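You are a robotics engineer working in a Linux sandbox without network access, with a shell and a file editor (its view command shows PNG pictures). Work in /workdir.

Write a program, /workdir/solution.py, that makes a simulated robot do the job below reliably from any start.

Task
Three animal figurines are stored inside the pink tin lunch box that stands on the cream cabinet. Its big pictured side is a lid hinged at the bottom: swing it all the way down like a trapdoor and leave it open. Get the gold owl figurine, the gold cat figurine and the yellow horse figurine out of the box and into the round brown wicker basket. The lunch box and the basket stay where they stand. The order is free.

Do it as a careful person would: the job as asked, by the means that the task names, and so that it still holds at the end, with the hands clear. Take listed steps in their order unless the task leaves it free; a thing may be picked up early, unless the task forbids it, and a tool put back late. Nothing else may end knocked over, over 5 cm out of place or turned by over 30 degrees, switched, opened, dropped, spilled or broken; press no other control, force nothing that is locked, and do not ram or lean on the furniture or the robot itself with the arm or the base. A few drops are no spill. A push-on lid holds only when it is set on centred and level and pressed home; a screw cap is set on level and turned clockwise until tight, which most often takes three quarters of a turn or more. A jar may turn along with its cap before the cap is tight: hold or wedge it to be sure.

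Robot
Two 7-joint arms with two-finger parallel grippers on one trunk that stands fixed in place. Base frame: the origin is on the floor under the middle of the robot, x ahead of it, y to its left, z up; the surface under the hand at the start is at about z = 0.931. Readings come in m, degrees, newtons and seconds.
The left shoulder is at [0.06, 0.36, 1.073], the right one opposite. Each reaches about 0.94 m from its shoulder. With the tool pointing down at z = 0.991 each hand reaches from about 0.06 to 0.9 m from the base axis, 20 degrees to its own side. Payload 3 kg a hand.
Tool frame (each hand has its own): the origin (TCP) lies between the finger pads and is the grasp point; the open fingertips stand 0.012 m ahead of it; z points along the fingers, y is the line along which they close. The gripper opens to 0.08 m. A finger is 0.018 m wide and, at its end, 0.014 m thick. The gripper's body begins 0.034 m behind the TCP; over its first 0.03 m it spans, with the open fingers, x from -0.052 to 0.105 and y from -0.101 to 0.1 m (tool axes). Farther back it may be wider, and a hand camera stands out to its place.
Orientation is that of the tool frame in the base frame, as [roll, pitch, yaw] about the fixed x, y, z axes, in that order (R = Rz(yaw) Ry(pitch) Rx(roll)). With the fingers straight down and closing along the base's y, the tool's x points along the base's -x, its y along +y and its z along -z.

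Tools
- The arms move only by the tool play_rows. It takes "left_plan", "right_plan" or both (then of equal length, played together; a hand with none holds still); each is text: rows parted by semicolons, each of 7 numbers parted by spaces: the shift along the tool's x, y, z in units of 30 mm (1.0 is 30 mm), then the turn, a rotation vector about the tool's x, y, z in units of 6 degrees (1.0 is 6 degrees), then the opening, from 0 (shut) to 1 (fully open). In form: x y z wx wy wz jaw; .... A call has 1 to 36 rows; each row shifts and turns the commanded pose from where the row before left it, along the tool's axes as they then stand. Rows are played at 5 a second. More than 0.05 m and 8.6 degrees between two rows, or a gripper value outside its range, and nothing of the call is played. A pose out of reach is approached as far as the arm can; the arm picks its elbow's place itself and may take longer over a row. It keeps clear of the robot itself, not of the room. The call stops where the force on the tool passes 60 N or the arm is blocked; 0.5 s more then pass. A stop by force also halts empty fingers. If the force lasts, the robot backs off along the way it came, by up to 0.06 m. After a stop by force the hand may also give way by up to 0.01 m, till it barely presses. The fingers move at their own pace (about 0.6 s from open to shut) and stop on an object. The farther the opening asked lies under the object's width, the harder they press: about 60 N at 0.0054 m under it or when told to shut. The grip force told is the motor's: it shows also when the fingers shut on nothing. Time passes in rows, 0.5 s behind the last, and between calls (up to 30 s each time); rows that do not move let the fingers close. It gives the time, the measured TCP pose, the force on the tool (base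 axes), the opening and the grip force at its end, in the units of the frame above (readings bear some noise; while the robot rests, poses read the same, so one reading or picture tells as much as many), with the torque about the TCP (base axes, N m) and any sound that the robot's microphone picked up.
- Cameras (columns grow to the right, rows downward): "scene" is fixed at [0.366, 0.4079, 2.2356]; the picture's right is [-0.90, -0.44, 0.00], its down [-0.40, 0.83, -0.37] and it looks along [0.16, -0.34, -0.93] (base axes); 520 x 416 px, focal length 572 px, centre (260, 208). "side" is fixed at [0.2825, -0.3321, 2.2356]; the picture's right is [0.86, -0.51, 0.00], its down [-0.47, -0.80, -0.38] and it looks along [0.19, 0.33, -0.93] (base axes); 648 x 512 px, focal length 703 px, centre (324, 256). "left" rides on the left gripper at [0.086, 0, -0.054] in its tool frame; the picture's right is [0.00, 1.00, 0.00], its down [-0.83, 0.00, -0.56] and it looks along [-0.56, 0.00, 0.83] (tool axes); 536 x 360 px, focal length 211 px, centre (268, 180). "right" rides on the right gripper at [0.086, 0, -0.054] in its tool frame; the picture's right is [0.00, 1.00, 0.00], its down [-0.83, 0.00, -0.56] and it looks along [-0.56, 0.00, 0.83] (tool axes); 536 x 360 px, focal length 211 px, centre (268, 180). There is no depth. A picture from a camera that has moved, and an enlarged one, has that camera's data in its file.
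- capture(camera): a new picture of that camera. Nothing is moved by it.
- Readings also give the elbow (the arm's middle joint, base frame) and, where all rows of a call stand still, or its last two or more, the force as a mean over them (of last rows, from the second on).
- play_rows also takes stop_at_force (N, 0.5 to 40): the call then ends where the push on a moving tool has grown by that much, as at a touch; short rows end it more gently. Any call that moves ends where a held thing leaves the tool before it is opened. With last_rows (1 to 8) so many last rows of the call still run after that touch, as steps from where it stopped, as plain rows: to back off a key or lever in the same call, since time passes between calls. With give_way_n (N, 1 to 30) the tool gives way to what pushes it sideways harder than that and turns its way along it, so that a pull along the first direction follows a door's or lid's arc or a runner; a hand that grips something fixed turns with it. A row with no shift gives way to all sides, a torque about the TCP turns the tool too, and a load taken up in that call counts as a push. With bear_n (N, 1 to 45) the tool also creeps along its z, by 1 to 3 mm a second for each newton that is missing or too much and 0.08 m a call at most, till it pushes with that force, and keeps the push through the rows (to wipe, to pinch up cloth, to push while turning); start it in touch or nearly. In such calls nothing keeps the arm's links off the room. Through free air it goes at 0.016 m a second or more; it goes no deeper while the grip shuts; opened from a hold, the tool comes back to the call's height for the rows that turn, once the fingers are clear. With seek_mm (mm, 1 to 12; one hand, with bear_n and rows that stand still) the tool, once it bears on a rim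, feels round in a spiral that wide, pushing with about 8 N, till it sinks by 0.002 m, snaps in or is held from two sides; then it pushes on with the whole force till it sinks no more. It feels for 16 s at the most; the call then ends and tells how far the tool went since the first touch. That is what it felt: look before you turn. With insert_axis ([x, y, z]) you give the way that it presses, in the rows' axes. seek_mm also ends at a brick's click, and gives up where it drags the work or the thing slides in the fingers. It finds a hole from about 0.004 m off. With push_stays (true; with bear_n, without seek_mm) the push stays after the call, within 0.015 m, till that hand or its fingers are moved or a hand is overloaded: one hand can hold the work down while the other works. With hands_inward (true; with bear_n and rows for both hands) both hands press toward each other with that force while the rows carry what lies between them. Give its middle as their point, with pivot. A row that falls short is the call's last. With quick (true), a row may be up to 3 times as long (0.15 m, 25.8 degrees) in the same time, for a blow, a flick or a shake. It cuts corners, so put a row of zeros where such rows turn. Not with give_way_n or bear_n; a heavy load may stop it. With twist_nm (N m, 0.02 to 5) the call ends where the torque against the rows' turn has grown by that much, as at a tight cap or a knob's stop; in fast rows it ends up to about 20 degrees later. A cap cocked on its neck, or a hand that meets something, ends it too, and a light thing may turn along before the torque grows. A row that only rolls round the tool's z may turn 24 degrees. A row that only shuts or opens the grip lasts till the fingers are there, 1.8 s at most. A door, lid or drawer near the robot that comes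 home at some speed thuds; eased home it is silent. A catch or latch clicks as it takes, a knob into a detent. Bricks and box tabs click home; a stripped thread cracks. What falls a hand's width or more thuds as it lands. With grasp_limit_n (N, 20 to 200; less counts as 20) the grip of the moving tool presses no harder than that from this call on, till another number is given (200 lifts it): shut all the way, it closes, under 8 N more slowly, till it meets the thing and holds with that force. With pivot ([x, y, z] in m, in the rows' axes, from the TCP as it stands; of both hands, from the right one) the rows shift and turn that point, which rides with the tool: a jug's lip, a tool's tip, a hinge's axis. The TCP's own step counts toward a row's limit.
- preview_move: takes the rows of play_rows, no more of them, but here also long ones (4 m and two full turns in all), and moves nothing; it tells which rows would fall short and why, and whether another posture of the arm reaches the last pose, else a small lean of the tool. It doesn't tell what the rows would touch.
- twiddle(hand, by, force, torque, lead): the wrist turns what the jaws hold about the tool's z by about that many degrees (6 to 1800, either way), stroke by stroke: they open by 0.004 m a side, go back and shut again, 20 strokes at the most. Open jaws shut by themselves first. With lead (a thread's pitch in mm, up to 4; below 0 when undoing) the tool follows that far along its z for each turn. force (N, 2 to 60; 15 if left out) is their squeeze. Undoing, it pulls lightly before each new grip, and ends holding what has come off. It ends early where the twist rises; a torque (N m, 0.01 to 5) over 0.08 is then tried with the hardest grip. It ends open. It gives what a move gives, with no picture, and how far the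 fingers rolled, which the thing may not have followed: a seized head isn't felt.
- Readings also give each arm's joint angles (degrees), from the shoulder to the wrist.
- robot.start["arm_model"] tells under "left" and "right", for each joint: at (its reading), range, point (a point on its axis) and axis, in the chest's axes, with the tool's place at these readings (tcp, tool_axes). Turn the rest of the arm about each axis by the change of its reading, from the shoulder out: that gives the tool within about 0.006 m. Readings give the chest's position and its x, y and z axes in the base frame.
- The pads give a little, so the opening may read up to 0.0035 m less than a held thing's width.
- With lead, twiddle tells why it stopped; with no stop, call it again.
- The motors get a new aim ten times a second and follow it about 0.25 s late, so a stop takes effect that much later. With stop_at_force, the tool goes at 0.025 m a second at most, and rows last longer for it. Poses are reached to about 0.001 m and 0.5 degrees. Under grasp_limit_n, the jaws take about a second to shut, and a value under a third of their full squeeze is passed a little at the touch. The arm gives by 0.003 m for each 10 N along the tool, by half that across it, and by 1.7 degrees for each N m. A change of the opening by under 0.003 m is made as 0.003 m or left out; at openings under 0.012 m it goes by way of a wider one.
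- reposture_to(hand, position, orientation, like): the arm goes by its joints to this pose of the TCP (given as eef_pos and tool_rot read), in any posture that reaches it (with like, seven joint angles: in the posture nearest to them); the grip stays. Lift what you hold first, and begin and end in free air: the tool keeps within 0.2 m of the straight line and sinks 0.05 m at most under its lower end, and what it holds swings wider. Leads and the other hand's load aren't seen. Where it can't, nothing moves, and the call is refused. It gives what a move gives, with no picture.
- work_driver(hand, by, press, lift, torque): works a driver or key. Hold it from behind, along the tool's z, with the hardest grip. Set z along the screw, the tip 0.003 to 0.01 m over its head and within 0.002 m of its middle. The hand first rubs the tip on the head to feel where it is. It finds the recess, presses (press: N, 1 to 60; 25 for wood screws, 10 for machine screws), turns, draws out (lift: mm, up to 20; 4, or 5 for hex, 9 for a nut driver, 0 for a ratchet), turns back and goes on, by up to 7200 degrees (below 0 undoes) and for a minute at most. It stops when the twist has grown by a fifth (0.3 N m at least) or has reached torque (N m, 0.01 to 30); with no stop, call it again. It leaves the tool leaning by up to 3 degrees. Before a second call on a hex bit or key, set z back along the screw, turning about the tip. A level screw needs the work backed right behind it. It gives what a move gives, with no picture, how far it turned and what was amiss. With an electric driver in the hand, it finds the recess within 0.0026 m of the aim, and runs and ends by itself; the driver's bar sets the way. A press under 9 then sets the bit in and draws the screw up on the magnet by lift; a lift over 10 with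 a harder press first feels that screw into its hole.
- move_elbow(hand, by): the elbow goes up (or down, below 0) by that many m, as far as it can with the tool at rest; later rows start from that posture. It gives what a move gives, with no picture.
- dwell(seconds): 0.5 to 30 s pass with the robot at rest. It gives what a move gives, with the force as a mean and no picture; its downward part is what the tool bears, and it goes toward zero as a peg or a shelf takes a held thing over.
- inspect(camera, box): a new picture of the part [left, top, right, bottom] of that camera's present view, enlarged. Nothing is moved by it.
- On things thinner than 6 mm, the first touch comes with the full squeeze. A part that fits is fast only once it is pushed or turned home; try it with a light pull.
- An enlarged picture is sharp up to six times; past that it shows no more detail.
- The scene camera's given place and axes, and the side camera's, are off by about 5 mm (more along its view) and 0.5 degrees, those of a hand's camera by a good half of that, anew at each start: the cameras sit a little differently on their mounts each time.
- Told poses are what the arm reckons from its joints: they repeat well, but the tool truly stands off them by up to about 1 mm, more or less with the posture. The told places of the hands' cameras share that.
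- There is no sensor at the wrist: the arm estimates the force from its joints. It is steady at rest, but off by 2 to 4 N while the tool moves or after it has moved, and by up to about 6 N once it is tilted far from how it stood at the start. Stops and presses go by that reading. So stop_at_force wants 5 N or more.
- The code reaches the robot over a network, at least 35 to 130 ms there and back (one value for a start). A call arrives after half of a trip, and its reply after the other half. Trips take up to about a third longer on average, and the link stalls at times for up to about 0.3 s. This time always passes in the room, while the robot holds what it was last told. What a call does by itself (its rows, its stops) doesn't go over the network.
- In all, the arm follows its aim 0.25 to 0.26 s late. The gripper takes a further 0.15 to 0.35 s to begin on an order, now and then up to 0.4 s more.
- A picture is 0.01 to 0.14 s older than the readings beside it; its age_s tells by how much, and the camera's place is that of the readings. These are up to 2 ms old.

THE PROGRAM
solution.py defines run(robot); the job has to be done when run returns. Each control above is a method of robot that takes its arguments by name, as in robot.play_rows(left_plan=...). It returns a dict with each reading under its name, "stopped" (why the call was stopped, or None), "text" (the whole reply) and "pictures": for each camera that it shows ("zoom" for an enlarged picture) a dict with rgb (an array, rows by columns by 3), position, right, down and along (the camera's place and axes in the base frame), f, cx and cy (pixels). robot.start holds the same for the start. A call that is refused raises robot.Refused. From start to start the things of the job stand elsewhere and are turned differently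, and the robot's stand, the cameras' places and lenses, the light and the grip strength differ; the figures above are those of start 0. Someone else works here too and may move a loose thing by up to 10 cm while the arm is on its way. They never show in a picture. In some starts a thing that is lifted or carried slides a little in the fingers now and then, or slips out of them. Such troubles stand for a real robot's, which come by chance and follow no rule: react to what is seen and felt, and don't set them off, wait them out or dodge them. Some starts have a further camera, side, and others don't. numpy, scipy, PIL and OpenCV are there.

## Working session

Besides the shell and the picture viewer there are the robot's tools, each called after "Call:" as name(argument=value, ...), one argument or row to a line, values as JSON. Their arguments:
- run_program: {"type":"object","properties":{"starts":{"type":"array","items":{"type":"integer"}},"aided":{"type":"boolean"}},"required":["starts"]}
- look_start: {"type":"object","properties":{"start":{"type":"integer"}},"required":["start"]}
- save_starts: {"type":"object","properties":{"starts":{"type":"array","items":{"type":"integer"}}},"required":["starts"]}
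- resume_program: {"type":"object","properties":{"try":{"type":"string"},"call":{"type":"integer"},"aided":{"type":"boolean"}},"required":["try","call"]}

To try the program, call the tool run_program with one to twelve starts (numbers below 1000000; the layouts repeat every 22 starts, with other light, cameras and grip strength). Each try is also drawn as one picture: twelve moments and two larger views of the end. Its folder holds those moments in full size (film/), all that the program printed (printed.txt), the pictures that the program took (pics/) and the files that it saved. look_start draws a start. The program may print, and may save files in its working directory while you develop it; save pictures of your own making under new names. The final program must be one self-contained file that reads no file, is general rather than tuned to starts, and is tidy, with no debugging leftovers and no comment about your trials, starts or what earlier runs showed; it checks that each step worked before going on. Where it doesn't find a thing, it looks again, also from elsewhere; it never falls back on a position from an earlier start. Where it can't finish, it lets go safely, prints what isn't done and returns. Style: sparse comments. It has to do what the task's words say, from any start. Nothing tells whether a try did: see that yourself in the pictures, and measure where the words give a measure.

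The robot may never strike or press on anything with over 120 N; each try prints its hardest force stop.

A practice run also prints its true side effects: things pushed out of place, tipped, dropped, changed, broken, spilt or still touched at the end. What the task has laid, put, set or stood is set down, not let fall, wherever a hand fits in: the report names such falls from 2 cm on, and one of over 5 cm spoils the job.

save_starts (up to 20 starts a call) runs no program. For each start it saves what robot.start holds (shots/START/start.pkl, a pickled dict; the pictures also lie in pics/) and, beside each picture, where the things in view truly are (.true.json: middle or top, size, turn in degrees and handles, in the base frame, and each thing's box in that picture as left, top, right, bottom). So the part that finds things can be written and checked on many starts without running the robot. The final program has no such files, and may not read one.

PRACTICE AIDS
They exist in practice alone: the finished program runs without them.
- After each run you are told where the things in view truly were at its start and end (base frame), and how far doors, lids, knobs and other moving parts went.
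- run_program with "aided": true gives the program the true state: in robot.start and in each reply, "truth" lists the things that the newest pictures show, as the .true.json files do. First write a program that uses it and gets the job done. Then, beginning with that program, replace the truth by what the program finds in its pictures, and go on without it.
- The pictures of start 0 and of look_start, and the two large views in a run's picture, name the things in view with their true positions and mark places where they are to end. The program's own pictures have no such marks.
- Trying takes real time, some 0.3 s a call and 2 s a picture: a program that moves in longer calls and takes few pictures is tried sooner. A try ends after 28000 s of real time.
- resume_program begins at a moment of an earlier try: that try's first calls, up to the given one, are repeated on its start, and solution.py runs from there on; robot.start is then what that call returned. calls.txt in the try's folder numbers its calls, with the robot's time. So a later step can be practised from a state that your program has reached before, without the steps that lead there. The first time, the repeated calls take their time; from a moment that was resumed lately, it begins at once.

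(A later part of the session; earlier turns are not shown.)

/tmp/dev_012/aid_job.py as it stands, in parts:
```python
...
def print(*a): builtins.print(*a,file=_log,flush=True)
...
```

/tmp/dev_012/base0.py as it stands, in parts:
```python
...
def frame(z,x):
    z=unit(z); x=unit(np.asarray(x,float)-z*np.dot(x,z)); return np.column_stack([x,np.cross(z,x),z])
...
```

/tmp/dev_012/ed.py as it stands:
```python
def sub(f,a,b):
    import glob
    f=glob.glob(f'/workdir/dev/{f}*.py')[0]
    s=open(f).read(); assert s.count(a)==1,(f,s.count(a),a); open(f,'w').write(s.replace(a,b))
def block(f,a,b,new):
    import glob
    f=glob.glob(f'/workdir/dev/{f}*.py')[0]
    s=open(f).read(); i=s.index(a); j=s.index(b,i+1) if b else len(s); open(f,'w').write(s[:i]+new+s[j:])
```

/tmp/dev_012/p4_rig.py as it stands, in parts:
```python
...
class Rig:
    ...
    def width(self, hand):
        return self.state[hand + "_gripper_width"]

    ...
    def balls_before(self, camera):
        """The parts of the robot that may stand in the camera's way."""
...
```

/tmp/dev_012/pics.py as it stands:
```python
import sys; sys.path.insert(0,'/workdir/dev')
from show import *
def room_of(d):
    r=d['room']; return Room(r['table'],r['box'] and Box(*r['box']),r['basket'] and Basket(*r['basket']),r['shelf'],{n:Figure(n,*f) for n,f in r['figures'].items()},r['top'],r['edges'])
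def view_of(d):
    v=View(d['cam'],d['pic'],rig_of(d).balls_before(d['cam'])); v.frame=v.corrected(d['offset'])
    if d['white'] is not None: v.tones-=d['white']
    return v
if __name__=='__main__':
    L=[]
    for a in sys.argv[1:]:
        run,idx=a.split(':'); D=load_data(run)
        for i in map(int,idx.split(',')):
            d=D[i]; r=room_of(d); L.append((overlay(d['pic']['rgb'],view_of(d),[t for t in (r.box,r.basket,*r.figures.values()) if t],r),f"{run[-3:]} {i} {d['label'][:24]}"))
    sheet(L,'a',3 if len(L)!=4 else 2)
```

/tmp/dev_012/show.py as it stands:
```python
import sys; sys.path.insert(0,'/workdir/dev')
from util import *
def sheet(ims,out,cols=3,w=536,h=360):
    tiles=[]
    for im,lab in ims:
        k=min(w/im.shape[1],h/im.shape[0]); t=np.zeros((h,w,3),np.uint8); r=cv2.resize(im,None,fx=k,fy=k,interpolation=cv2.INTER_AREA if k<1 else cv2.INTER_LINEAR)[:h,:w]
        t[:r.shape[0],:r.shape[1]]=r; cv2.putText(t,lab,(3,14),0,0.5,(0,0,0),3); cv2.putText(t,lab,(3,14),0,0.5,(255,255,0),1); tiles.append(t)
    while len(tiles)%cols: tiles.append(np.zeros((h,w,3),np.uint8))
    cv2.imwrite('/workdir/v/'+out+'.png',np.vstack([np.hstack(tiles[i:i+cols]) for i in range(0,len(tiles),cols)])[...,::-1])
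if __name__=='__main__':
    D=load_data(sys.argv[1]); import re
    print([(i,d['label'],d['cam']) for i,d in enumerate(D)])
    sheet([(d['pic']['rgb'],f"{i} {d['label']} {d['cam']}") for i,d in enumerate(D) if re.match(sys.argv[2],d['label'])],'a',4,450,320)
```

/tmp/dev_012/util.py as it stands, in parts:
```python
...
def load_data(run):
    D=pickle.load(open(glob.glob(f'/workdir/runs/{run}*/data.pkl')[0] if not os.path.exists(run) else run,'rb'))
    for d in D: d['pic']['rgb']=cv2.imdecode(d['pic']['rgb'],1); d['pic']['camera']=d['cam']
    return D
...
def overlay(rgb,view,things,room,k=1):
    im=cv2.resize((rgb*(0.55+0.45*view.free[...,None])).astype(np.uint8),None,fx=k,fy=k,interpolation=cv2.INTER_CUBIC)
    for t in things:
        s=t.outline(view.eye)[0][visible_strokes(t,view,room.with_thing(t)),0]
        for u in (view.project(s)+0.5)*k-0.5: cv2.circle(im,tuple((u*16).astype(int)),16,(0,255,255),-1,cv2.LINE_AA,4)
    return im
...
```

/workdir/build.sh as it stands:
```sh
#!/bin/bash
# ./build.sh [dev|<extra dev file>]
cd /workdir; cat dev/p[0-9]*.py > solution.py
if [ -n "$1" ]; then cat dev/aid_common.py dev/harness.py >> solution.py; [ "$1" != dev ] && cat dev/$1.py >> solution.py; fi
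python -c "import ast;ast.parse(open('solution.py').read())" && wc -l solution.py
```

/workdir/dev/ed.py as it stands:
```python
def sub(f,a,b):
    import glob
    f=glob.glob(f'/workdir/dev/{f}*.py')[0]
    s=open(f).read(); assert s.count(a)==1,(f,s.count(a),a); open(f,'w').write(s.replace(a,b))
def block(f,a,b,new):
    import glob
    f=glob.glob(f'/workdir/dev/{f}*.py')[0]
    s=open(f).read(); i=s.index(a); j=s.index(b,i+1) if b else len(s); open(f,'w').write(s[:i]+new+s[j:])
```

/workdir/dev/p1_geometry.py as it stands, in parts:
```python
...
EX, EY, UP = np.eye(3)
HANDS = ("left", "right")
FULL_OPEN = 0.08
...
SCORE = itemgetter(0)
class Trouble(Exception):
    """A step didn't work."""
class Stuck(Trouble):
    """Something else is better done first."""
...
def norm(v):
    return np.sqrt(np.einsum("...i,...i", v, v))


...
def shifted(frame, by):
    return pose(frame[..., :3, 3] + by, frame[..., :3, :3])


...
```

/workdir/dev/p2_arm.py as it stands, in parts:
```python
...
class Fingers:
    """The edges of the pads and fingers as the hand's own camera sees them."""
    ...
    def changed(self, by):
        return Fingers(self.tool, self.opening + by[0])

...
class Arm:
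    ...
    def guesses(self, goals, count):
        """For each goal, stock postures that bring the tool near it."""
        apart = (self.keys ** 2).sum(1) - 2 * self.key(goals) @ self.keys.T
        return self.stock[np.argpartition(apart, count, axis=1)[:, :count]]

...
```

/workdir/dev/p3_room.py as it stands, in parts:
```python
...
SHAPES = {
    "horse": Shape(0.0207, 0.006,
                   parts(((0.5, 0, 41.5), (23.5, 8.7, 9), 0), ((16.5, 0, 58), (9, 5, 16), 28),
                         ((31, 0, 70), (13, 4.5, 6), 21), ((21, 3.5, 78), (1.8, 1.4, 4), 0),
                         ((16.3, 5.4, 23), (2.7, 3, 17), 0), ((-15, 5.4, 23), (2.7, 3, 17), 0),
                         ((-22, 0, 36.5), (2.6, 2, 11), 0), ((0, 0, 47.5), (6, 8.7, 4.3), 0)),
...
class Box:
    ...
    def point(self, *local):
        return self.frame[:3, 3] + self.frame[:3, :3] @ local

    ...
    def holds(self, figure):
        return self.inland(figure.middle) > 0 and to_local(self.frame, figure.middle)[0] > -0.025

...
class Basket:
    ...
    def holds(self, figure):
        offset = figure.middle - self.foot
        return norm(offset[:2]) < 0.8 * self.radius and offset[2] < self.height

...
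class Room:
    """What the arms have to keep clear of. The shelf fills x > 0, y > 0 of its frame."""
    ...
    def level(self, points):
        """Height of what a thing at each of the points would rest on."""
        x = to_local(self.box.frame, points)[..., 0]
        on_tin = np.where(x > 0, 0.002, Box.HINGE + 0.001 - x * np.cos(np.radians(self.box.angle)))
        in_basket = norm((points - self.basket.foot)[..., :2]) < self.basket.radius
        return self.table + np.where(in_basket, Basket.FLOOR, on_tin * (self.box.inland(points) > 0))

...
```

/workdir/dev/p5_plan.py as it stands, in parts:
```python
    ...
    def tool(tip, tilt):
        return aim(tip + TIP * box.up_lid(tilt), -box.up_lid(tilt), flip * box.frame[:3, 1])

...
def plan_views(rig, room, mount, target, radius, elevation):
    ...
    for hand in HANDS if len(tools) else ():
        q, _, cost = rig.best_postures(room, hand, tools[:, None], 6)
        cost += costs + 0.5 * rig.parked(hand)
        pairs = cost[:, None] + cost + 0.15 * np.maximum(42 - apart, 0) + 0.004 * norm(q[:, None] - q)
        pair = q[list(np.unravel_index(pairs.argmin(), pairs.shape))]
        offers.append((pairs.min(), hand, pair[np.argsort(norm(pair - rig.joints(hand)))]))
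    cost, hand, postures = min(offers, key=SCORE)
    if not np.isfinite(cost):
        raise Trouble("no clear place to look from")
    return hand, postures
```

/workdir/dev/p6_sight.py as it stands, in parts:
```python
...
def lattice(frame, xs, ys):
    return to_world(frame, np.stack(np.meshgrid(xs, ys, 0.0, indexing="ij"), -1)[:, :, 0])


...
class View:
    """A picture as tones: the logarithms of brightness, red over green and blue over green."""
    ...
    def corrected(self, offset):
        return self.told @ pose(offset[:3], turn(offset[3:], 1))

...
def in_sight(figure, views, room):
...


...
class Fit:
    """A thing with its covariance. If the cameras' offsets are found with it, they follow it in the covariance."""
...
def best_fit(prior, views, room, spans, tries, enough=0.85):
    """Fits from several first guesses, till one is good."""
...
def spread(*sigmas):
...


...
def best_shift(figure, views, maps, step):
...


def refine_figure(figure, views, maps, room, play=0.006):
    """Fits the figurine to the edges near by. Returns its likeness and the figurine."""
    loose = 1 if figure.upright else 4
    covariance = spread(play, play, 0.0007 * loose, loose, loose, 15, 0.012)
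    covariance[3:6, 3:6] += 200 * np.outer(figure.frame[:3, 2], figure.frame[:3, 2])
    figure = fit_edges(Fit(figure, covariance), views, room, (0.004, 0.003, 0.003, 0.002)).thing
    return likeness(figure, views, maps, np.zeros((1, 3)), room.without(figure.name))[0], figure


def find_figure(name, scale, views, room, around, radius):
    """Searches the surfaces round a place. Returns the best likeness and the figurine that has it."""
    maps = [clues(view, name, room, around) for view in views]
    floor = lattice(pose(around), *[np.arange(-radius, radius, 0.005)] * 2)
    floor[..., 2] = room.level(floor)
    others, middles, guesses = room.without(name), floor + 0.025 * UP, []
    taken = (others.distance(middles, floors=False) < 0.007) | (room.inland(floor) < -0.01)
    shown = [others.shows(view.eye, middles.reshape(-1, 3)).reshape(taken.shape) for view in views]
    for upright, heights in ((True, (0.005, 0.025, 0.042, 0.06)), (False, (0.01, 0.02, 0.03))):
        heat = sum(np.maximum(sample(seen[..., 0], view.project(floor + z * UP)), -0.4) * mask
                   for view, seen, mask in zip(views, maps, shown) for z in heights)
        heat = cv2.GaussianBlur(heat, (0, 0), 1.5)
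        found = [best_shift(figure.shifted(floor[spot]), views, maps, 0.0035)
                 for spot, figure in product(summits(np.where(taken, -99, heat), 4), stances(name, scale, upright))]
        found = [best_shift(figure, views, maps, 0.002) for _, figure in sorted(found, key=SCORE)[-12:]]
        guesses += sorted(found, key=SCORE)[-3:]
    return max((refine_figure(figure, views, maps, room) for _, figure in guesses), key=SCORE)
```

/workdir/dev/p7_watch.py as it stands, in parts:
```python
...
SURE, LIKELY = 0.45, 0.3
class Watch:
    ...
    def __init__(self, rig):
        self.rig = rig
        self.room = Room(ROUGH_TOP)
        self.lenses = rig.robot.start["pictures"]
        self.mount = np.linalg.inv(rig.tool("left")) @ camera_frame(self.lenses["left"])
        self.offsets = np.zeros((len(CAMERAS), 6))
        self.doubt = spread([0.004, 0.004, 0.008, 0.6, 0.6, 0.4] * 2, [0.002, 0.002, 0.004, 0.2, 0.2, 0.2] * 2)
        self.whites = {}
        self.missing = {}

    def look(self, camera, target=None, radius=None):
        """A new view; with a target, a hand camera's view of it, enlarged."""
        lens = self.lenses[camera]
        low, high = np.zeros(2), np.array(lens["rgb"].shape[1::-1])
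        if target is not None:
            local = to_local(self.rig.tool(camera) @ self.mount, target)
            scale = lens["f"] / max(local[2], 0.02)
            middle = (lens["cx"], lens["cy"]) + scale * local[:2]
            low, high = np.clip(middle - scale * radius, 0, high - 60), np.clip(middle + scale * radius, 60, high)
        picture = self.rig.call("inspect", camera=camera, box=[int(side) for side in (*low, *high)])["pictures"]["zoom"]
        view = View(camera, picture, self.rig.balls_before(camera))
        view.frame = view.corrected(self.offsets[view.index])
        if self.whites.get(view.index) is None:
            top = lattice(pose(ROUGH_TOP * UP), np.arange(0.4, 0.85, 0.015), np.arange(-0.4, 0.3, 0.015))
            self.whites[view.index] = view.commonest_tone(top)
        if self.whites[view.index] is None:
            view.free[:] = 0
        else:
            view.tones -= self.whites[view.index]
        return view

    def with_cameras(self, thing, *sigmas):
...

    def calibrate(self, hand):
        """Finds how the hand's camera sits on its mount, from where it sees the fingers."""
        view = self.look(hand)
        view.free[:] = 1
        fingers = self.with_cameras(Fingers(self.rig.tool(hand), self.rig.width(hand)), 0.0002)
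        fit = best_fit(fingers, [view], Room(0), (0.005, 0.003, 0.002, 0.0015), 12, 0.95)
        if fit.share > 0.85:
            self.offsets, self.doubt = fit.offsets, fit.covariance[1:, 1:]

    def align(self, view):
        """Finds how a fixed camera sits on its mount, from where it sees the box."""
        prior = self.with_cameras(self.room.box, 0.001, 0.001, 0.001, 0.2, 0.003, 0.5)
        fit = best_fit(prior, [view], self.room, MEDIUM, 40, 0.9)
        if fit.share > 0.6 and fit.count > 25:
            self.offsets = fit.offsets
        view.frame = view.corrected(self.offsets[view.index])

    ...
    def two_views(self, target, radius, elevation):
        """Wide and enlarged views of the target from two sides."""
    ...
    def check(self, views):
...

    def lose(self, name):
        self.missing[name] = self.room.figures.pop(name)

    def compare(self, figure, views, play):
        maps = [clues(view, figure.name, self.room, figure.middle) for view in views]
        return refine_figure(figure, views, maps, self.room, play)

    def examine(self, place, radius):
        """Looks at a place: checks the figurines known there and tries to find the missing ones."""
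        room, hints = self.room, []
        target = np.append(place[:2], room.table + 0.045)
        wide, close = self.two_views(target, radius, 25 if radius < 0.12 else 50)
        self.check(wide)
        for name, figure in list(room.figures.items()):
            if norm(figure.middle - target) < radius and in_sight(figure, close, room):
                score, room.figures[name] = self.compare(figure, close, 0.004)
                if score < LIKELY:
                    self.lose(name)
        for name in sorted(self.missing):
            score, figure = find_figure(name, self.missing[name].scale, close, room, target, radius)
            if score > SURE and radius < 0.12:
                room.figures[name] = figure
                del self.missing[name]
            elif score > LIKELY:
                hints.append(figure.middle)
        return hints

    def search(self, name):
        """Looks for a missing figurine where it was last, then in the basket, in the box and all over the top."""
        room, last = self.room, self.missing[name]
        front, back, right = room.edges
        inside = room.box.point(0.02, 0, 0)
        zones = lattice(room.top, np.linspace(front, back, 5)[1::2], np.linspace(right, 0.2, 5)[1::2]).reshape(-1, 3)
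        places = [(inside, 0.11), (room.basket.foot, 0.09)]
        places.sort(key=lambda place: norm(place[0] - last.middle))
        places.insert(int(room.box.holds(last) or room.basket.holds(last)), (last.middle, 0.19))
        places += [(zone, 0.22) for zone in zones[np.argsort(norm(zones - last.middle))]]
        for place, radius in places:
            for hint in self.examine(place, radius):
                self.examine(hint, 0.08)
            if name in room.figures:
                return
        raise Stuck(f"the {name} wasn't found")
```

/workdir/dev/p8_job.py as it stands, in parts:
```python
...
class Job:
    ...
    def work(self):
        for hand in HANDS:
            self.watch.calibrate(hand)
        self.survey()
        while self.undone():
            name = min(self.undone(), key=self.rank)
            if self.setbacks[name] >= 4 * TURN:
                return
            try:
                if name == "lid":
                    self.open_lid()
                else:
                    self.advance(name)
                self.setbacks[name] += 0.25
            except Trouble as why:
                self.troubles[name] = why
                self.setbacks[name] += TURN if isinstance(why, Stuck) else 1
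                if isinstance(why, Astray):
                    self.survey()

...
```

```bash
cd /workdir && python dev/pics.py 013_start58:417,419,423,425,429,431; grep -n "best_fit.*Fingers\|^survey\|^compare\|^plan_transfer\|TROUBLE" runs/013_start58/log.txt | head -50 | cut -c1-200
```

```text
2:best_fit  0.0s Fingers share 1.00 n 60
4:best_fit  0.1s Fingers share 0.73 n 60
34:survey  6.8s box err [-2.5  0.   0.9  0.  -0.  -0.2] true [0.778 0.08 ] basket err [-1.5 -0.7  0.9 -0.3  1.2] true [0.583, -0.144]
71:plan_transfer  0.7s hand left lean 75 w 0.0111 open 0.0311 fall 0.000 cost 0.9 LID goal [0.625 0.048 0.999]
89:compare  0.1s 0.76 horse err [-2.3  0.8 -0.4] 1deg | prior horse err [-1.3 -0.6 -0.8] 1deg
107:compare  0.1s 0.67 horse err [-4.5  0.6  1.5] 1deg | prior horse err [-2.6 -0.1  1.1] 2deg
118:plan_transfer  1.6s hand right lean 10 w 0.0111 open 0.0311 fall 0.000 cost 1.3 BASKET goal [ 0.575 -0.116  0.997]
133:compare  0.1s 0.60 horse err [-2.2 -2.2  1.2] 2deg | prior horse err [-2.6 -0.1  1.1] 2deg
156:compare  0.1s 0.45 horse err [-6.3  1.2  8.6] 7deg | prior horse err [-5.2  1.7  8.4] 6deg
164:plan_transfer  3.2s hand left lean 75 w 0.0291 open 0.0411 fall 0.000 cost 2.0 LID goal [0.645 0.044 1.002]
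182:compare  0.1s 0.80 cat err [-0.8  0.4 -0.7] 1deg | prior cat err [-0.2 -1.6 -0.7] 2deg
200:compare  0.1s 0.66 cat err [-0.2 -0.1  1.1] 2deg | prior cat err [ 0.9 -1.1  0.7] 2deg
211:plan_transfer  2.5s hand right lean 10 w 0.0291 open 0.0491 fall 0.000 cost 1.3 BASKET goal [ 0.59  -0.171  1.001]
228:compare  0.1s 0.91 cat err [ 4.4 -0.6  0.9] 1deg | prior cat err [ 0.9 -1.1  0.7] 2deg
236:carry cat TROUBLE stopped in row 5 (right hand): the held thing left the tool; the commanded pose is now the measured one
241:advance cat TROUBLE stopped in row 5 (right hand): the held thing left the tool; the commanded pose is now the measured one
255:compare  0.1s 0.42 owl err [-2.4 -1.6 -1.2] 5deg | prior owl err [-0.1 -0.8 -1.3] 2deg
274:plan_transfer  2.5s hand right lean 20 w 0.0292 open 0.0492 fall 0.000 cost 1.1 BASKET goal [ 0.591 -0.174  1.001]
287:compare  0.1s 0.75 cat err [ 0.7 -3.6  2.2] 1deg | prior cat err [-0.5 -4.2  1.9] 1deg
310:compare  0.1s 0.14 cat err [0.7 3.4 1.4] 8deg | prior cat err [0.4 3.8 1.5] 6deg
338:compare  0.1s 0.39 horse err [-7.4  0.3  8.5] 9deg | prior horse err [-8.7 -0.   8.4] 7deg
342:plan_transfer  2.3s hand left lean 80 w 0.0338 open 0.0458 fall 0.000 cost 2.7 LID goal [0.642 0.046 0.998]
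364:compare  0.1s 0.58 owl err [-1.1  0.  -1. ] 1deg | prior owl err [-2.4 -1.6 -1.2] 5deg
378:carry owl TROUBLE something is in the way where the figurine should stand
383:advance owl TROUBLE something is in the way where the figurine should stand
403:plan_transfer  2.7s hand left lean 80 w 0.0340 open 0.0460 fall 0.000 cost 2.1 LID goal [0.654 0.091 1.   ]
420:compare  0.1s 0.52 owl err [ 1.3  0.7 -0.3] 176deg | prior owl err [ 1.3  0.7 -1. ] 175deg
438:compare  0.1s 0.36 owl err [ 1.8 -0.5 -0.5] 178deg | prior owl err [ 2.1 -3.3 -0.7] 174deg
449:plan_transfer  2.9s hand right lean 20 w 0.0340 open 0.0540 fall 0.000 cost 1.4 BASKET goal [ 0.552 -0.16   0.998]
466:compare  0.1s 0.58 owl err [ 4.4 -2.3 -0.1] 175deg | prior owl err [ 2.1 -3.3 -0.7] 174deg
474:carry owl TROUBLE stopped in row 4 (right hand): the held thing left the tool; the commanded pose is now the measured one
479:advance owl TROUBLE stopped in row 4 (right hand): the held thing left the tool; the commanded pose is now the measured one
511:plan_transfer  3.5s hand right lean 20 w 0.0341 open 0.0541 fall 0.000 cost 1.1 BASKET goal [ 0.553 -0.159  0.998]
524:compare  0.1s 0.56 owl err [ 1.8 -4.1  1.4] 1deg | prior owl err [ 0.9 -4.8  1.5] 2deg
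547:compare  0.1s 0.06 owl lying? est [ 0.557 -0.161  0.976] up 1.00 true [0.55, -0.16, 0.975] tilt 11 | prior owl lying? est [ 0.558 -0.16   0.976] up 1.00 true [0.55, -0.16, 0.975] tilt 11
575:compare  0.1s 0.23 horse err [-1.4  8.7  8.5] 8deg | prior horse err [-1.5  9.1  8.5] 9deg
576:compare  0.1s 0.60 cat err [ 5.7  2.6 -1.1] 5deg | prior cat err [ 6.8  4.6 -0.6] 1deg
601:compare  0.1s 0.36 cat err [ 4.1  3.1 -1.7] 3deg | prior cat err [ 4.3  2.8 -1.1] 5deg
602:compare  0.1s 0.43 horse err [ 2.2  2.4 -2. ] 1deg | prior horse err [ 1.9  2.5 -1.6] 1deg
618:compare  0.1s 0.30 cat err [ 2.9  3.7 -1.9] 2deg | prior cat err [ 4.7  3.7 -1.7] 3deg
619:compare  0.1s 0.31 horse err [ 3.2  2.4 -2. ] 1deg | prior horse err [ 2.9  3.  -2. ] 1deg
639:compare  0.1s 0.33 cat err [ 2.4  2.9 -2.1] 5deg | prior cat err [ 1.9  3.9 -1.9] 2deg
676:compare  0.2s 0.35 cat err [-0.9 -2.9 -2.2] 3deg | prior cat err [-1.7 -4.4 -2.1] 5deg
677:compare  0.1s 0.51 horse err [-3.6 -5.  -2.2] 1deg | prior horse err [-1.9 -4.8 -2. ] 1deg
698:compare  0.1s 0.49 cat err [-0.7 -3.9 -2.1] 2deg | prior cat err [-1.3 -3.7 -2.2] 3deg
699:compare  0.1s 0.45 horse err [-1.4 -5.5 -2.1] 1deg | prior horse err [-4.  -5.8 -2.2] 1deg
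789:plan_views  TROUBLE no clear place to look from
790:examine (array([1.001, 0.198, 0.946]), 0.08) TROUBLE no clear place to look from
791:advance owl TROUBLE no clear place to look from
807:compare  0.1s 0.53 cat err [-0.9 -3.7 -1.7] 2deg | prior cat err [-0.2 -3.8 -2.1] 2deg
```

View /workdir/v/a.png

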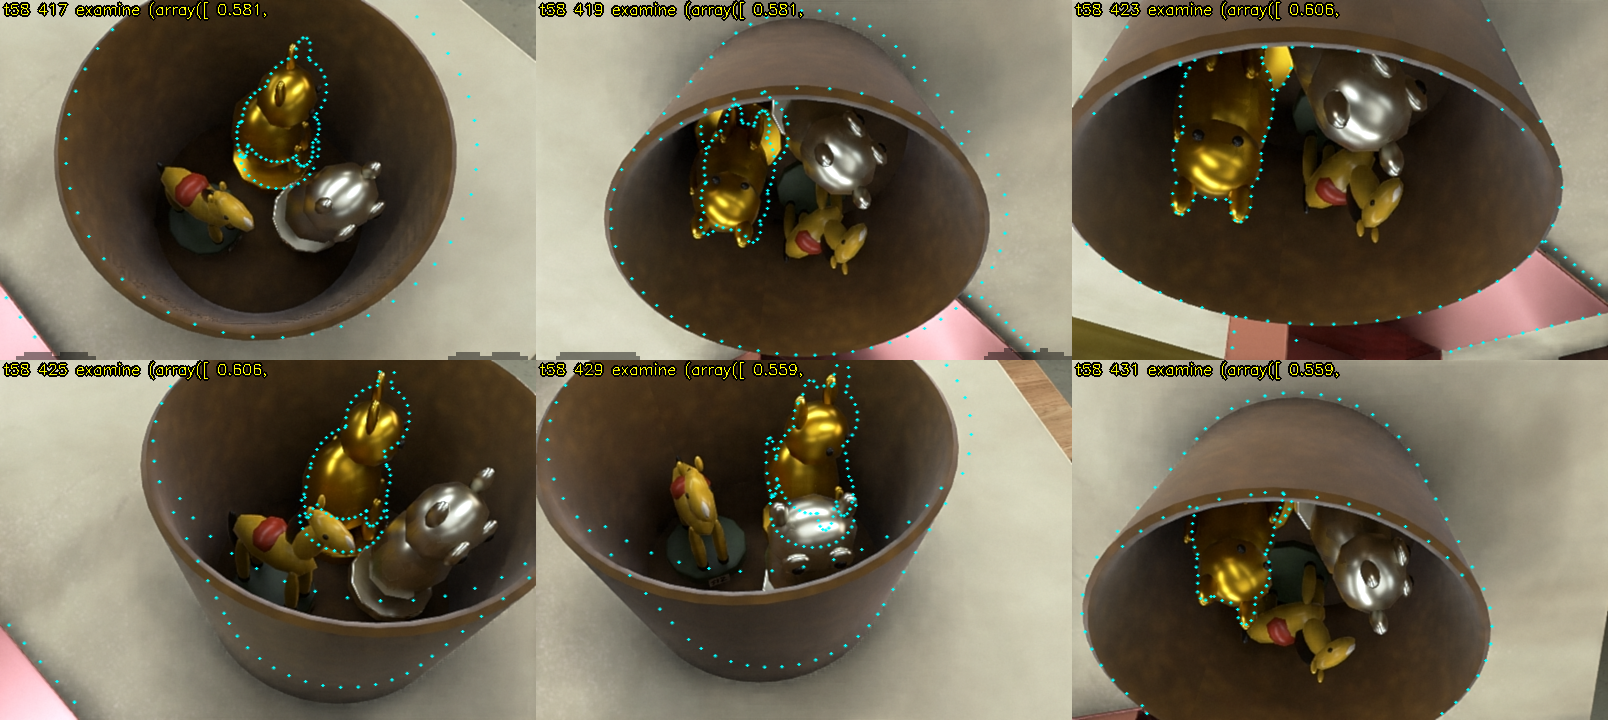

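```bash
cd /workdir/dev && cat > t13.py <<'EOF'
from pics import *
import time
L=[]
runs=sorted(os.path.basename(r) for r in glob.glob('/workdir/runs/01[1-3]_*'))
doubt=spread([0.004, 0.004, 0.008, 0.6, 0.6, 0.4] * 2, [0.002, 0.002, 0.004, 0.2, 0.2, 0.2] * 2)
for run in runs:
    D=load_data(run)
    for d in D[:2]:
        if d['cam'] not in HANDS: continue
        h=d['cam']; v=view_of(d); v.free[:]=1; out=''
        pr=Fit(Fingers(d['tools'][h],d['w'][h]),block_diag(spread(0.0002),doubt),np.zeros((4,6)))
        for tries in (12,60):
            f=best_fit(pr,[v],Room(0),(0.005,0.003,0.002,0.0015),tries,0.95)
            out+=' | %.2f %s'%(f.share,(f.offsets[v.index]*[1e3,1e3,1e3,1,1,1]).round(1))
        print(run,h,out)
        if run=='013_start58':
            v.frame=v.corrected(f.offsets[v.index]); L.append((overlay(d['pic']['rgb'],v,[f.thing],Room(0)),h))
sheet(L,'a',2,800,540)
EOF
OMP_NUM_THREADS=1 python t13.py
```

```text
011_start45 left  | 0.97 [-0.5 -1.6 -0.7  0.  -0.   0. ] | 0.97 [-0.5 -1.6 -0.7  0.  -0.   0. ]
011_start45 right  | 0.98 [ 0.2 -1.1  0.4  0.   0.   0.1] | 0.98 [ 0.2 -1.1  0.4  0.   0.   0.1]
011_start47 left  | 0.95 [-0.7  0.4 -0.8 -0.  -0.   0. ] | 0.95 [-0.7  0.4 -0.8 -0.  -0.   0. ]
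011_start47 right  | 1.00 [ 2.3  2.2 -5.  -0.   0.  -0.1] | 1.00 [ 2.3  2.2 -5.  -0.   0.  -0.1]
011_start51 left  | 0.98 [ 0.3 -1.7  2.2  0.   0.   0. ] | 0.98 [ 0.3 -1.7  2.2  0.   0.   0. ]
011_start51 right  | 1.00 [-1.  -0.2 -0.6  0.  -0.   0. ] | 1.00 [-1.  -0.2 -0.6  0.  -0.   0. ]
011_start63 left  | 1.00 [ 0.  -0.4 -4.6 -0.   0.   0. ] | 1.00 [ 0.  -0.4 -4.6 -0.   0.   0. ]
011_start63 right  | 0.98 [-3.6  2.4 -4.5 -0.  -0.1  0.1] | 0.98 [-3.6  2.4 -4.5 -0.  -0.1  0.1]
012_start48 left  | 0.58 [ 1.9  2.3  1.9 -0.   0.  -0. ] | 0.60 [-0.2 -1.3  2.3  0.   0.   0. ]
012_start48 right  | 1.00 [ 0.4  3.4 -4.2 -0.1  0.   0. ] | 1.00 [ 0.4  3.4 -4.2 -0.1  0.   0. ]
012_start49 left  | 1.00 [ 0.4 -0.2  3.4  0.  -0.  -0. ] | 1.00 [ 0.4 -0.2  3.4  0.  -0.  -0. ]
012_start49 right  | 0.97 [ 0.3 -2.4  1.   0.   0.   0. ] | 0.97 [ 0.3 -2.4  1.   0.   0.   0. ]
012_start50 left  | 0.98 [-0.4 -2.4 -1.4  0.  -0.   0. ] | 0.98 [-0.4 -2.4 -1.4  0.  -0.   0. ]
012_start50 right  | 1.00 [  1.1   2.1 -10.   -0.1   0.   -0. ] | 1.00 [  1.1   2.1 -10.   -0.1   0.   -0. ]
012_start51 left  | 0.98 [ 0.3 -1.7  2.2  0.   0.   0. ] | 0.98 [ 0.3 -1.7  2.2  0.   0.   0. ]
012_start51 right  | 1.00 [-1.  -0.2 -0.7  0.  -0.   0. ] | 1.00 [-1.  -0.2 -0.7  0.  -0.   0. ]
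012_start52 left  | 0.97 [-0.3  0.1 -4.  -0.   0.   0. ] | 0.97 [-0.3  0.1 -4.  -0.   0.   0. ]
012_start52 right  | 0.98 [ 3.  -0.4  1.2  0.   0.1  0. ] | 0.98 [ 3.  -0.4  1.2  0.   0.1  0. ]
012_start53 left  | 0.98 [ 3.5  0.4 -2.4 -0.   0.1  0. ] | 0.98 [ 3.5  0.4 -2.4 -0.   0.1  0. ]
012_start53 right  | 1.00 [ 2.5 -0.   0.8  0.   0.  -0. ] | 1.00 [ 2.5 -0.   0.8  0.   0.  -0. ]
012_start55 left  | 0.98 [ 2.1 -0.  -1.9 -0.   0.1  0.1] | 0.98 [ 2.1 -0.  -1.9 -0.   0.1  0.1]
012_start55 right  | 0.98 [-0.3 -0.3  3.5  0.   0.   0. ] | 0.98 [-0.3 -0.3  3.5  0.   0.   0. ]
012_start56 left  | 1.00 [-0.5  0.7 -0.6 -0.   0.   0.1] | 1.00 [-0.5  0.7 -0.6 -0.   0.   0.1]
012_start56 right  | 1.00 [ 0.9  2.2 -3.8 -0.   0.  -0. ] | 1.00 [ 0.9  2.2 -3.8 -0.   0.  -0. ]
012_start57 left  | 1.00 [-0.6  2.  -0.6 -0.  -0.  -0.1] | 1.00 [-0.6  2.  -0.6 -0.  -0.  -0.1]
012_start57 right  | 0.98 [-2.1 -0.3  0.3  0.  -0.1 -0. ] | 0.98 [-2.1 -0.3  0.3  0.  -0.1 -0. ]
012_start58 left  | 1.00 [ 1.1  2.6 -3.7 -0.1  0.   0. ] | 1.00 [ 1.1  2.6 -3.7 -0.1  0.   0. ]
012_start58 right  | 1.00 [ 3.8 -0.6 -3.5 -0.   0.1 -0. ] | 1.00 [ 3.8 -0.6 -3.5 -0.   0.1 -0. ]
012_start59 left  | 0.98 [-2.9  2.5 -2.3 -0.  -0.1  0. ] | 0.98 [-2.9  2.5 -2.3 -0.  -0.1  0. ]
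012_start59 right  | 1.00 [ 1.3  1.1  6.4 -0.   0.1  0.1] | 1.00 [ 1.3  1.1  6.4 -0.   0.1  0.1]
012_start60 left  | 1.00 [ 0.4  1.5 -1.3 -0.  -0.  -0. ] | 1.00 [ 0.4  1.5 -1.3 -0.  -0.  -0. ]
012_start60 right  | 1.00 [ 0.5  0.7  0.2 -0.   0.  -0. ] | 1.00 [ 0.5  0.7  0.2 -0.   0.  -0. ]
013_start52 left  | 0.98 [-0.4  0.1 -4.  -0.   0.   0. ] | 0.98 [-0.4  0.1 -4.  -0.   0.   0. ]
013_start52 right  | 0.98 [ 3.  -0.4  1.2  0.   0.1  0. ] | 0.98 [ 3.  -0.4  1.2  0.   0.1  0. ]
013_start56 left  | 1.00 [-0.6  0.7 -0.6 -0.   0.   0.1] | 1.00 [-0.6  0.7 -0.6 -0.   0.   0.1]
013_start56 right  | 1.00 [ 1.   2.2 -3.8 -0.   0.  -0. ] | 1.00 [ 1.   2.2 -3.8 -0.   0.  -0. ]
013_start58 left  | 1.00 [ 1.1  2.6 -3.7 -0.   0.   0. ] | 1.00 [ 1.1  2.6 -3.7 -0.   0.   0. ]
013_start58 right  | 1.00 [ 3.8 -0.6 -3.6  0.   0.1 -0. ] | 1.00 [ 3.8 -0.6 -3.6  0.   0.1 -0. ]
013_start59 left  | 1.00 [-2.8  2.5 -2.3 -0.  -0.   0. ] | 1.00 [-2.8  2.5 -2.3 -0.  -0.   0. ]
013_start59 right  | 1.00 [ 1.2  1.1  6.4 -0.   0.1  0.1] | 1.00 [ 1.2  1.1  6.4 -0.   0.1  0.1]
013_start60 left  | 0.98 [ 0.4  1.5 -1.3 -0.  -0.  -0. ] | 0.98 [ 0.4  1.5 -1.3 -0.  -0.  -0. ]
013_start60 right  | 0.98 [ 0.5  0.7  0.2 -0.   0.  -0. ] | 0.98 [ 0.5  0.7  0.2 -0.   0.  -0. ]
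013_start61 left  | 0.97 [ 0.7  1.1  0.4 -0.   0.   0. ] | 0.97 [ 0.7  1.1  0.4 -0.   0.   0. ]
013_start61 right  | 1.00 [ 0.8  0.4 -6.9 -0.  -0.  -0. ] | 1.00 [ 0.8  0.4 -6.9 -0.  -0.  -0. ]
013_start64 left  | 1.00 [-1.3  0.5  8.3  0.  -0.1 -0. ] | 1.00 [-1.3  0.5  8.3  0.  -0.1 -0. ]
013_start64 right  | 0.98 [ 0.5 -0.2  0.9  0.  -0.  -0.1] | 0.98 [ 0.5 -0.2  0.9  0.  -0.  -0.1]
013_start65 left  | 1.00 [-1.7  3.2  3.4 -0.  -0.   0. ] | 1.00 [-1.7  3.2  3.4 -0.  -0.   0. ]
013_start65 right  | 1.00 [ 0.1 -0.3  1.7  0.  -0.  -0.1] | 1.00 [ 0.1 -0.3  1.7  0.  -0.  -0.1]
```

```bash
cd /workdir/dev && cat > /tmp/e.py <<'EOF'
import sys; sys.path.insert(0,'/workdir/dev')
from ed import *
sub('p7','''        view = View(camera, picture, self.rig.balls_before(camera))
''','''        if target is None and camera in self.uncalibrated and self.rig.opening[camera] == FULL_OPEN:
            self.calibrate(camera, picture)
        view = View(camera, picture, self.rig.balls_before(camera))
''')
sub('p7','''        self.whites = {}
''','''        self.uncalibrated = set(HANDS)
        self.whites = {}
''')
block('p7','    def calibrate(','    def align(','''    def calibrate(self, hand, picture):
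        """Finds how the hand's camera sits on its mount, from where it sees the fingers."""
        fingers = self.with_cameras(Fingers(self.rig.tool(hand), self.rig.width(hand)), 0.0002)
        view = View(hand, picture, np.zeros((0, 4)))
        fit = best_fit(fingers, [view], Room(0), (0.005, 0.003, 0.002, 0.0015), 80, 0.94)
        if fit.share > 0.85:
            self.offsets, self.doubt = fit.offsets, fit.covariance[1:, 1:]
            self.uncalibrated.remove(hand)

''')
sub('p8','''        for hand in HANDS:
            self.watch.calibrate(hand)
''','')
sub('p6','''def refine_figure(''','''def tumble(found, views, maps, room):
    """Rolls and tilts a figurine at random, in ever smaller steps, and keeps each step that fits the views better."""
    random = np.random.default_rng(4)
    for step in np.geomspace(25, 4, 100):
        figure = found[1].changed([0, 0, 0, *random.normal(0, step, 3), 0])
        balls = figure.balls()
        figure = figure.shifted((room.level(balls[:, :3]) + balls[:, 3] - balls[:, 2]).max() * UP)
        found = max(found, best_shift(figure, views, maps, step / 10000), key=SCORE)
    return found


def refine_figure(''')
sub('p6','''    return max((refine_figure(figure, views, maps, room) for _, figure in guesses), key=SCORE)
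''','''    score, best = max((refine_figure(figure, views, maps, room) for _, figure in guesses), key=SCORE)
    if score > 0.55 and best.upright:
        return score, best
    askew = max((refine_figure(tumble(guess, views, maps, room)[1], views, maps, room) for guess in guesses[2:]),
                key=SCORE)
    return askew if askew[0] > score + 0.05 else (score, best)
''')
EOF
python /tmp/e.py; cat > t14.py <<'EOF'
from pics import *
import time
# find_figure on all recorded examine pairs, with and without tumbling
def pairs(run):
    D=load_data(run); X=[(i,d) for i,d in enumerate(D) if d['label'].startswith('examine') and d['cam'] in HANDS]
    for k in range(0,len(X)-3,4):
        if len({d['label'] for _,d in X[k:k+4]})==1: yield X[k+1][0],X[k+1][1],X[k+3][1]
real=tumble
if __name__=='__main__':
  for run in sys.argv[1:]:
    P=list(pairs(run))
    if len(P)>24: P=P[:8]+P[8::len(P)//16]
    for i,a,b in P:
        place,radius=eval(a['label'][8:],{'array':np.array}); room=room_of(b); target=np.append(place[:2],room.table+0.045)
        if run=='013_start58' and a['cam']=='right': a['offset']=b['offset']=np.array([.0038,-.0006,-.0036,0,0.1,0])
        V=[view_of(a),view_of(b)]
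        for name in SHAPES:
            t=b['truth'].get(name+' figurine')
            if name in room.figures or not t: continue
            sc=room.figures[name].scale if name in room.figures else 1.0
            out=''; t0=time.time()
            for tumble in (lambda f,*a:f,real):
                s,f=eval('find_figure')(name,sc,V,room,target,radius) if not find_figure.__globals__.__setitem__('tumble',tumble) else 0
                out+=' | %.2f d%3.0f tilt %3.0f'%(s,1000*norm((f.middle-t['centre'])[:2]),np.degrees(np.arccos(f.frame[2,2])))
            print(run[4:],i,name,'r%.2f'%radius,'POS' if norm(np.array(t['centre'])-target)<radius else 'neg','tilt',t['tilt'],out,'%.0fs'%(time.time()-t0),flush=True)
EOF
export OMP_NUM_THREADS=1; (timeout 570 python t14.py 013_start61 013_start60 013_start52 > /tmp/a.txt 2>&1 & timeout 570 python t14.py 013_start58 013_start65 013_start64 013_start56 > /tmp/b.txt 2>&1 & wait); cat /tmp/a.txt /tmp/b.txt | cut -c1-260
```

```text
start61 12 horse r0.11 POS tilt 0  | 0.47 d  8 tilt   0 | 0.47 d  8 tilt   0 6s
start61 12 cat r0.11 POS tilt 0  | 0.67 d  1 tilt   1 | 0.67 d  1 tilt   1 4s
start61 12 owl r0.11 POS tilt 0  | 0.57 d  1 tilt   1 | 0.57 d  1 tilt   1 3s
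start61 30 horse r0.19 POS tilt 115  | 0.31 d 10 tilt 103 | 0.47 d  7 tilt 121 7s
start61 36 horse r0.08 POS tilt 115  | 0.35 d  7 tilt 103 | 0.44 d  7 tilt 113 8s
start61 42 horse r0.11 neg tilt 115  | 0.00 d333 tilt   0 | 0.00 d333 tilt   0 7s
start61 46 horse r0.09 neg tilt 115  | 0.26 d375 tilt 101 | 0.26 d375 tilt 101 7s
start61 50 horse r0.22 POS tilt 115  | 0.40 d  7 tilt 101 | 0.40 d  7 tilt 101 7s
start61 56 horse r0.08 POS tilt 115  | 0.35 d  9 tilt 100 | 0.53 d  5 tilt 114 7s
start61 62 horse r0.22 neg tilt 115  | 0.19 d236 tilt 100 | 0.19 d236 tilt 100 7s
start61 70 horse r0.22 neg tilt 115  | 0.30 d412 tilt 101 | 0.30 d412 tilt 101 7s
start61 84 horse r0.08 neg tilt 115  | 0.24 d464 tilt   0 | 0.30 d486 tilt 110 8s
start61 128 horse r0.08 POS tilt 115  | 0.32 d  6 tilt  96 | 0.52 d  5 tilt 114 8s
start61 142 horse r0.22 POS tilt 115  | 0.30 d  3 tilt 101 | 0.47 d  4 tilt 121 7s
start61 162 horse r0.22 neg tilt 115  | 0.29 d448 tilt 100 | 0.36 d438 tilt  89 7s
start61 176 horse r0.19 POS tilt 115  | 0.38 d  7 tilt 102 | 0.45 d  6 tilt 121 7s
start61 190 horse r0.09 neg tilt 115  | 0.09 d342 tilt   0 | 0.25 d440 tilt  94 7s
start61 206 horse r0.22 neg tilt 115  | 0.16 d359 tilt   0 | 0.16 d359 tilt   0 7s
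start61 224 horse r0.22 neg tilt 115  | 0.30 d456 tilt   0 | 0.36 d449 tilt  28 7s
start61 236 horse r0.08 POS tilt 115  | 0.33 d  6 tilt  96 | 0.53 d  4 tilt 114 8s
start61 250 horse r0.22 POS tilt 115  | 0.30 d  5 tilt 100 | 0.44 d  4 tilt 119 7s
start61 270 horse r0.22 neg tilt 115  | 0.34 d422 tilt 103 | 0.34 d422 tilt 103 7s
start61 286 horse r0.11 neg tilt 115  | 0.00 d347 tilt   0 | 0.09 d367 tilt  23 6s
start61 300 horse r0.08 POS tilt 115  | 0.36 d  9 tilt 100 | 0.52 d  4 tilt 113 6s
start60 12 horse r0.11 POS tilt 0  | 0.61 d  6 tilt   0 | 0.61 d  6 tilt   0 4s
start60 12 cat r0.11 POS tilt 0  | 0.77 d  0 tilt   0 | 0.77 d  0 tilt   0 3s
start60 12 owl r0.11 POS tilt 0  | 0.62 d  1 tilt   0 | 0.62 d  1 tilt   0 3s
start60 35 cat r0.11 POS tilt 0  | 0.67 d  1 tilt   0 | 0.67 d  1 tilt   0 4s
start60 58 owl r0.09 POS tilt 0  | 0.48 d  1 tilt   1 | 0.48 d  1 tilt   1 6s
start60 66 cat r0.11 POS tilt 0  | 0.58 d  1 tilt   0 | 0.58 d  1 tilt   0 4s
start60 78 cat r0.11 POS tilt 0  | 0.44 d  0 tilt   0 | 0.44 d  0 tilt   0 6s
start60 100 cat r0.11 POS tilt 0  | 0.54 d  3 tilt   1 | 0.54 d  3 tilt   1 6s
start60 110 cat r0.11 neg tilt 0  | 0.50 d  3 tilt   0 | 0.50 d  3 tilt   0 6s
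start60 124 cat r0.11 POS tilt 0  | 0.53 d  2 tilt   0 | 0.53 d  2 tilt   0 6s
start60 134 cat r0.11 neg tilt 0  | 0.51 d  5 tilt   0 | 0.51 d  5 tilt   0 6s
start52 14 horse r0.11 POS tilt 0  | 0.61 d  6 tilt   0 | 0.61 d  6 tilt   0 4s
start52 14 cat r0.11 POS tilt 0  | 0.74 d  1 tilt   0 | 0.74 d  1 tilt   0 3s
start52 14 owl r0.11 POS tilt 0  | 0.64 d  1 tilt   0 | 0.64 d  1 tilt   0 3s
start52 32 horse r0.19 POS tilt 2  | 0.65 d  9 tilt   1 | 0.65 d  9 tilt   1 5s
start52 38 horse r0.08 POS tilt 2  | 0.67 d  8 tilt   1 | 0.67 d  8 tilt   1 5s
start58 12 horse r0.11 POS tilt 0  | 0.72 d  6 tilt   0 | 0.72 d  6 tilt   0 4s
start58 12 cat r0.11 POS tilt 0  | 0.76 d  1 tilt   0 | 0.76 d  1 tilt   0 4s
start58 12 owl r0.11 POS tilt 0  | 0.65 d  1 tilt   0 | 0.65 d  1 tilt   0 3s
start58 45 cat r0.19 POS tilt 2  | 0.81 d  1 tilt   0 | 0.81 d  1 tilt   0 5s
start58 49 cat r0.08 POS tilt 2  | 0.73 d  1 tilt   1 | 0.73 d  1 tilt   1 5s
start58 62 cat r0.09 POS tilt 0  | 0.70 d  0 tilt   0 | 0.70 d  0 tilt   0 4s
start58 74 owl r0.11 POS tilt 6  | 0.49 d  2 tilt   0 | 0.62 d  3 tilt   5 6s
start58 94 owl r0.19 POS tilt 2  | 0.68 d  1 tilt   0 | 0.68 d  1 tilt   0 4s
start58 98 owl r0.08 POS tilt 2  | 0.62 d  0 tilt   1 | 0.62 d  0 tilt   1 4s
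start58 111 owl r0.09 POS tilt 11  | 0.42 d  6 tilt   0 | 0.54 d  1 tilt  11 7s
start58 117 owl r0.08 POS tilt 11  | 0.44 d  4 tilt   0 | 0.59 d  1 tilt  12 7s
start58 145 owl r0.08 POS tilt 11  | 0.28 d 11 tilt  92 | 0.46 d  5 tilt  22 7s
start58 179 owl r0.09 POS tilt 11  | 0.41 d  6 tilt   0 | 0.55 d  2 tilt  11 7s
start58 203 horse r0.11 neg tilt 0  | 0.16 d322 tilt   0 | 0.16 d322 tilt   0 7s
start58 203 owl r0.11 neg tilt 11  | 0.21 d272 tilt  93 | 0.21 d272 tilt  93 6s
start58 231 owl r0.22 neg tilt 11  | 0.37 d439 tilt  95 | 0.43 d438 tilt  83 6s
start58 263 owl r0.08 POS tilt 11  | 0.34 d 81 tilt  87 | 0.34 d 81 tilt  87 7s
start58 291 owl r0.22 POS tilt 11  | 0.40 d  6 tilt   0 | 0.49 d  2 tilt  16 7s
start58 321 owl r0.22 neg tilt 11  | 0.17 d382 tilt  94 | 0.17 d382 tilt  94 6s
start58 351 owl r0.11 neg tilt 11  | 0.15 d273 tilt  94 | 0.15 d273 tilt  94 6s
start58 377 horse r0.08 neg tilt 0  | 0.28 d406 tilt 100 | 0.34 d415 tilt  88 7s
start58 377 owl r0.08 neg tilt 11  | 0.24 d415 tilt  92 | 0.31 d412 tilt  37 5s
start58 411 horse r0.08 neg tilt 0  | 0.04 d532 tilt   0 | 0.17 d536 tilt  47 6s
start58 411 owl r0.08 neg tilt 11  | 0.04 d468 tilt  91 | 0.14 d472 tilt  13 5s
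start58 441 horse r0.08 POS tilt 0  | 0.37 d  6 tilt   0 | 0.37 d  6 tilt   0 6s
start58 441 owl r0.08 POS tilt 11  | 0.33 d  3 tilt   0 | 0.56 d  1 tilt  10 5s
start58 469 horse r0.08 POS tilt 0  | 0.56 d  8 tilt   0 | 0.56 d  8 tilt   0 4s
start58 469 owl r0.08 POS tilt 11  | 0.29 d 26 tilt   0 | 0.29 d 26 tilt   0 5s
start58 499 horse r0.08 POS tilt 0  | 0.49 d  7 tilt   1 | 0.49 d  7 tilt   1 6s
start58 499 owl r0.08 POS tilt 11  | 0.36 d  5 tilt   0 | 0.51 d  1 tilt  12 5s
start58 525 owl r0.22 neg tilt 11  | 0.29 d452 tilt   0 | 0.35 d449 tilt  53 6s
start65 12 horse r0.11 POS tilt 0  | 0.53 d  6 tilt   1 | 0.61 d  7 tilt   4 6s
start65 12 cat r0.11 POS tilt 0  | 0.62 d  1 tilt   0 | 0.62 d  1 tilt   0 3s
start65 12 owl r0.11 POS tilt 0  | 0.57 d  2 tilt   0 | 0.57 d  2 tilt   0 3s
start65 43 cat r0.11 POS tilt 0  | 0.62 d  1 tilt   0 | 0.62 d  1 tilt   0 4s
start65 74 cat r0.11 POS tilt 0  | 0.63 d  2 tilt   0 | 0.63 d  2 tilt   0 4s
start65 84 cat r0.11 POS tilt 0  | 0.58 d  0 tilt   1 | 0.58 d  0 tilt   1 4s
start65 96 cat r0.11 POS tilt 0  | 0.57 d  1 tilt   0 | 0.57 d  1 tilt   0 4s
start65 108 cat r0.11 POS tilt 0  | 0.55 d  6 tilt   0 | 0.55 d  6 tilt   0 4s
start65 120 cat r0.11 POS tilt 0  | 0.65 d  4 tilt   1 | 0.65 d  4 tilt   1 4s
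start65 132 cat r0.11 POS tilt 0  | 0.64 d  3 tilt   1 | 0.64 d  3 tilt   1 4s
start64 12 horse r0.11 POS tilt 0  | 0.71 d  7 tilt   0 | 0.71 d  7 tilt   0 4s
start64 12 cat r0.11 POS tilt 0  | 0.77 d  0 tilt   1 | 0.77 d  0 tilt   1 3s
start64 12 owl r0.11 POS tilt 0  | 0.66 d  1 tilt   1 | 0.66 d  1 tilt   1 3s
start64 37 cat r0.11 POS tilt 0  | 0.64 d  4 tilt   0 | 0.64 d  4 tilt   0 4s
start64 60 owl r0.09 POS tilt 0  | 0.48 d  0 tilt   0 | 0.48 d  0 tilt   0 6s
start64 81 cat r0.09 POS tilt 0  | 0.68 d  2 tilt   1 | 0.68 d  2 tilt   1 4s
start56 12 horse r0.11 POS tilt 0  | 0.52 d  7 tilt   0 | 0.52 d  7 tilt   0 6s
start56 12 cat r0.11 POS tilt 0  | 0.73 d  1 tilt   0 | 0.73 d  1 tilt   0 3s
start56 12 owl r0.11 POS tilt 0  | 0.64 d  2 tilt   0 | 0.64 d  2 tilt   0 3s
start56 39 cat r0.11 POS tilt 0  | 0.79 d  3 tilt   1 | 0.79 d  3 tilt   1 4s
start56 60 owl r0.09 POS tilt 0  | 0.46 d  2 tilt   1 | 0.46 d  2 tilt   1 6s
```

```bash
cd /workdir/dev && cat > /tmp/e.py <<'EOF'
import sys; sys.path.insert(0,'/workdir/dev')
from ed import *
sub('p6','if score > 0.55 and best.upright:','if score > 0.5 and best.upright:')
sub('p5','raise Trouble("no clear place to look from")','raise Stuck("no clear place to look from")')
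block('p7','    def lose(','    def compare(','''    def lose(self, name):
        self.missing[name] = self.room.figures.pop(name)

    def regain(self, figure):
        self.room.figures[figure.name] = figure
        del self.missing[figure.name]

''')
block('p7','    def examine(',None,'''    def examine(self, place, radius):
        """Checks the figurines known at a place and looks for the missing ones. Returns the doubtful finds."""
        room, doubtful = self.room, []
        target = np.append(place[:2], room.table + 0.045)
        try:
            wide, close = self.two_views(target, radius, 25 if radius < 0.12 else 50)
        except Stuck:
            return []
        self.check(wide)
        for name, figure in list(room.figures.items()):
            if norm(figure.middle - target) < radius and in_sight(figure, close, room):
                score, room.figures[name] = self.compare(figure, close, 0.004)
                if score < LIKELY:
                    self.lose(name)
        for name in sorted(self.missing):
            score, figure = find_figure(name, self.missing[name].scale, close, room, target, radius)
            if score > SURE and radius < 0.12:
                self.regain(figure)
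            elif score > LIKELY:
                doubtful.append((score, figure))
        return doubtful

    def search(self, name):
        """Looks for a missing figurine where it was last, then in the basket, in the box and all over the top."""
        room, last, doubtful = self.room, self.missing[name], []
        front, back, right = room.edges
        inside = room.box.point(0.02, 0, 0)
        zones = lattice(room.top, np.linspace(front, back, 5)[1::2], np.linspace(right, 0.2, 5)[1::2]).reshape(-1, 3)
        places = [(inside, 0.11), (room.basket.foot, 0.09)]
        places.sort(key=lambda place: norm(place[0] - last.middle))
        places.insert(int(room.box.holds(last) or room.basket.holds(last)), (last.middle, 0.19))
        places += [(zone, 0.22) for zone in zones[np.argsort(norm(zones - last.middle))]]
        for place, radius in places:
            for _, hint in self.examine(place, radius):
                if hint.name == name:
                    doubtful += [(score, figure) for score, figure in self.examine(hint.middle, 0.08)
                                 if figure.name == name and norm(figure.middle - hint.middle) < 0.015]
            if name in room.figures:
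                return
        if not doubtful:
            raise Stuck(f"the {name} wasn't found")
        self.regain(max(doubtful, key=SCORE)[1])


''')
EOF
python /tmp/e.py; cd ..; ./build.sh dev
```

```text
2109 solution.py
```

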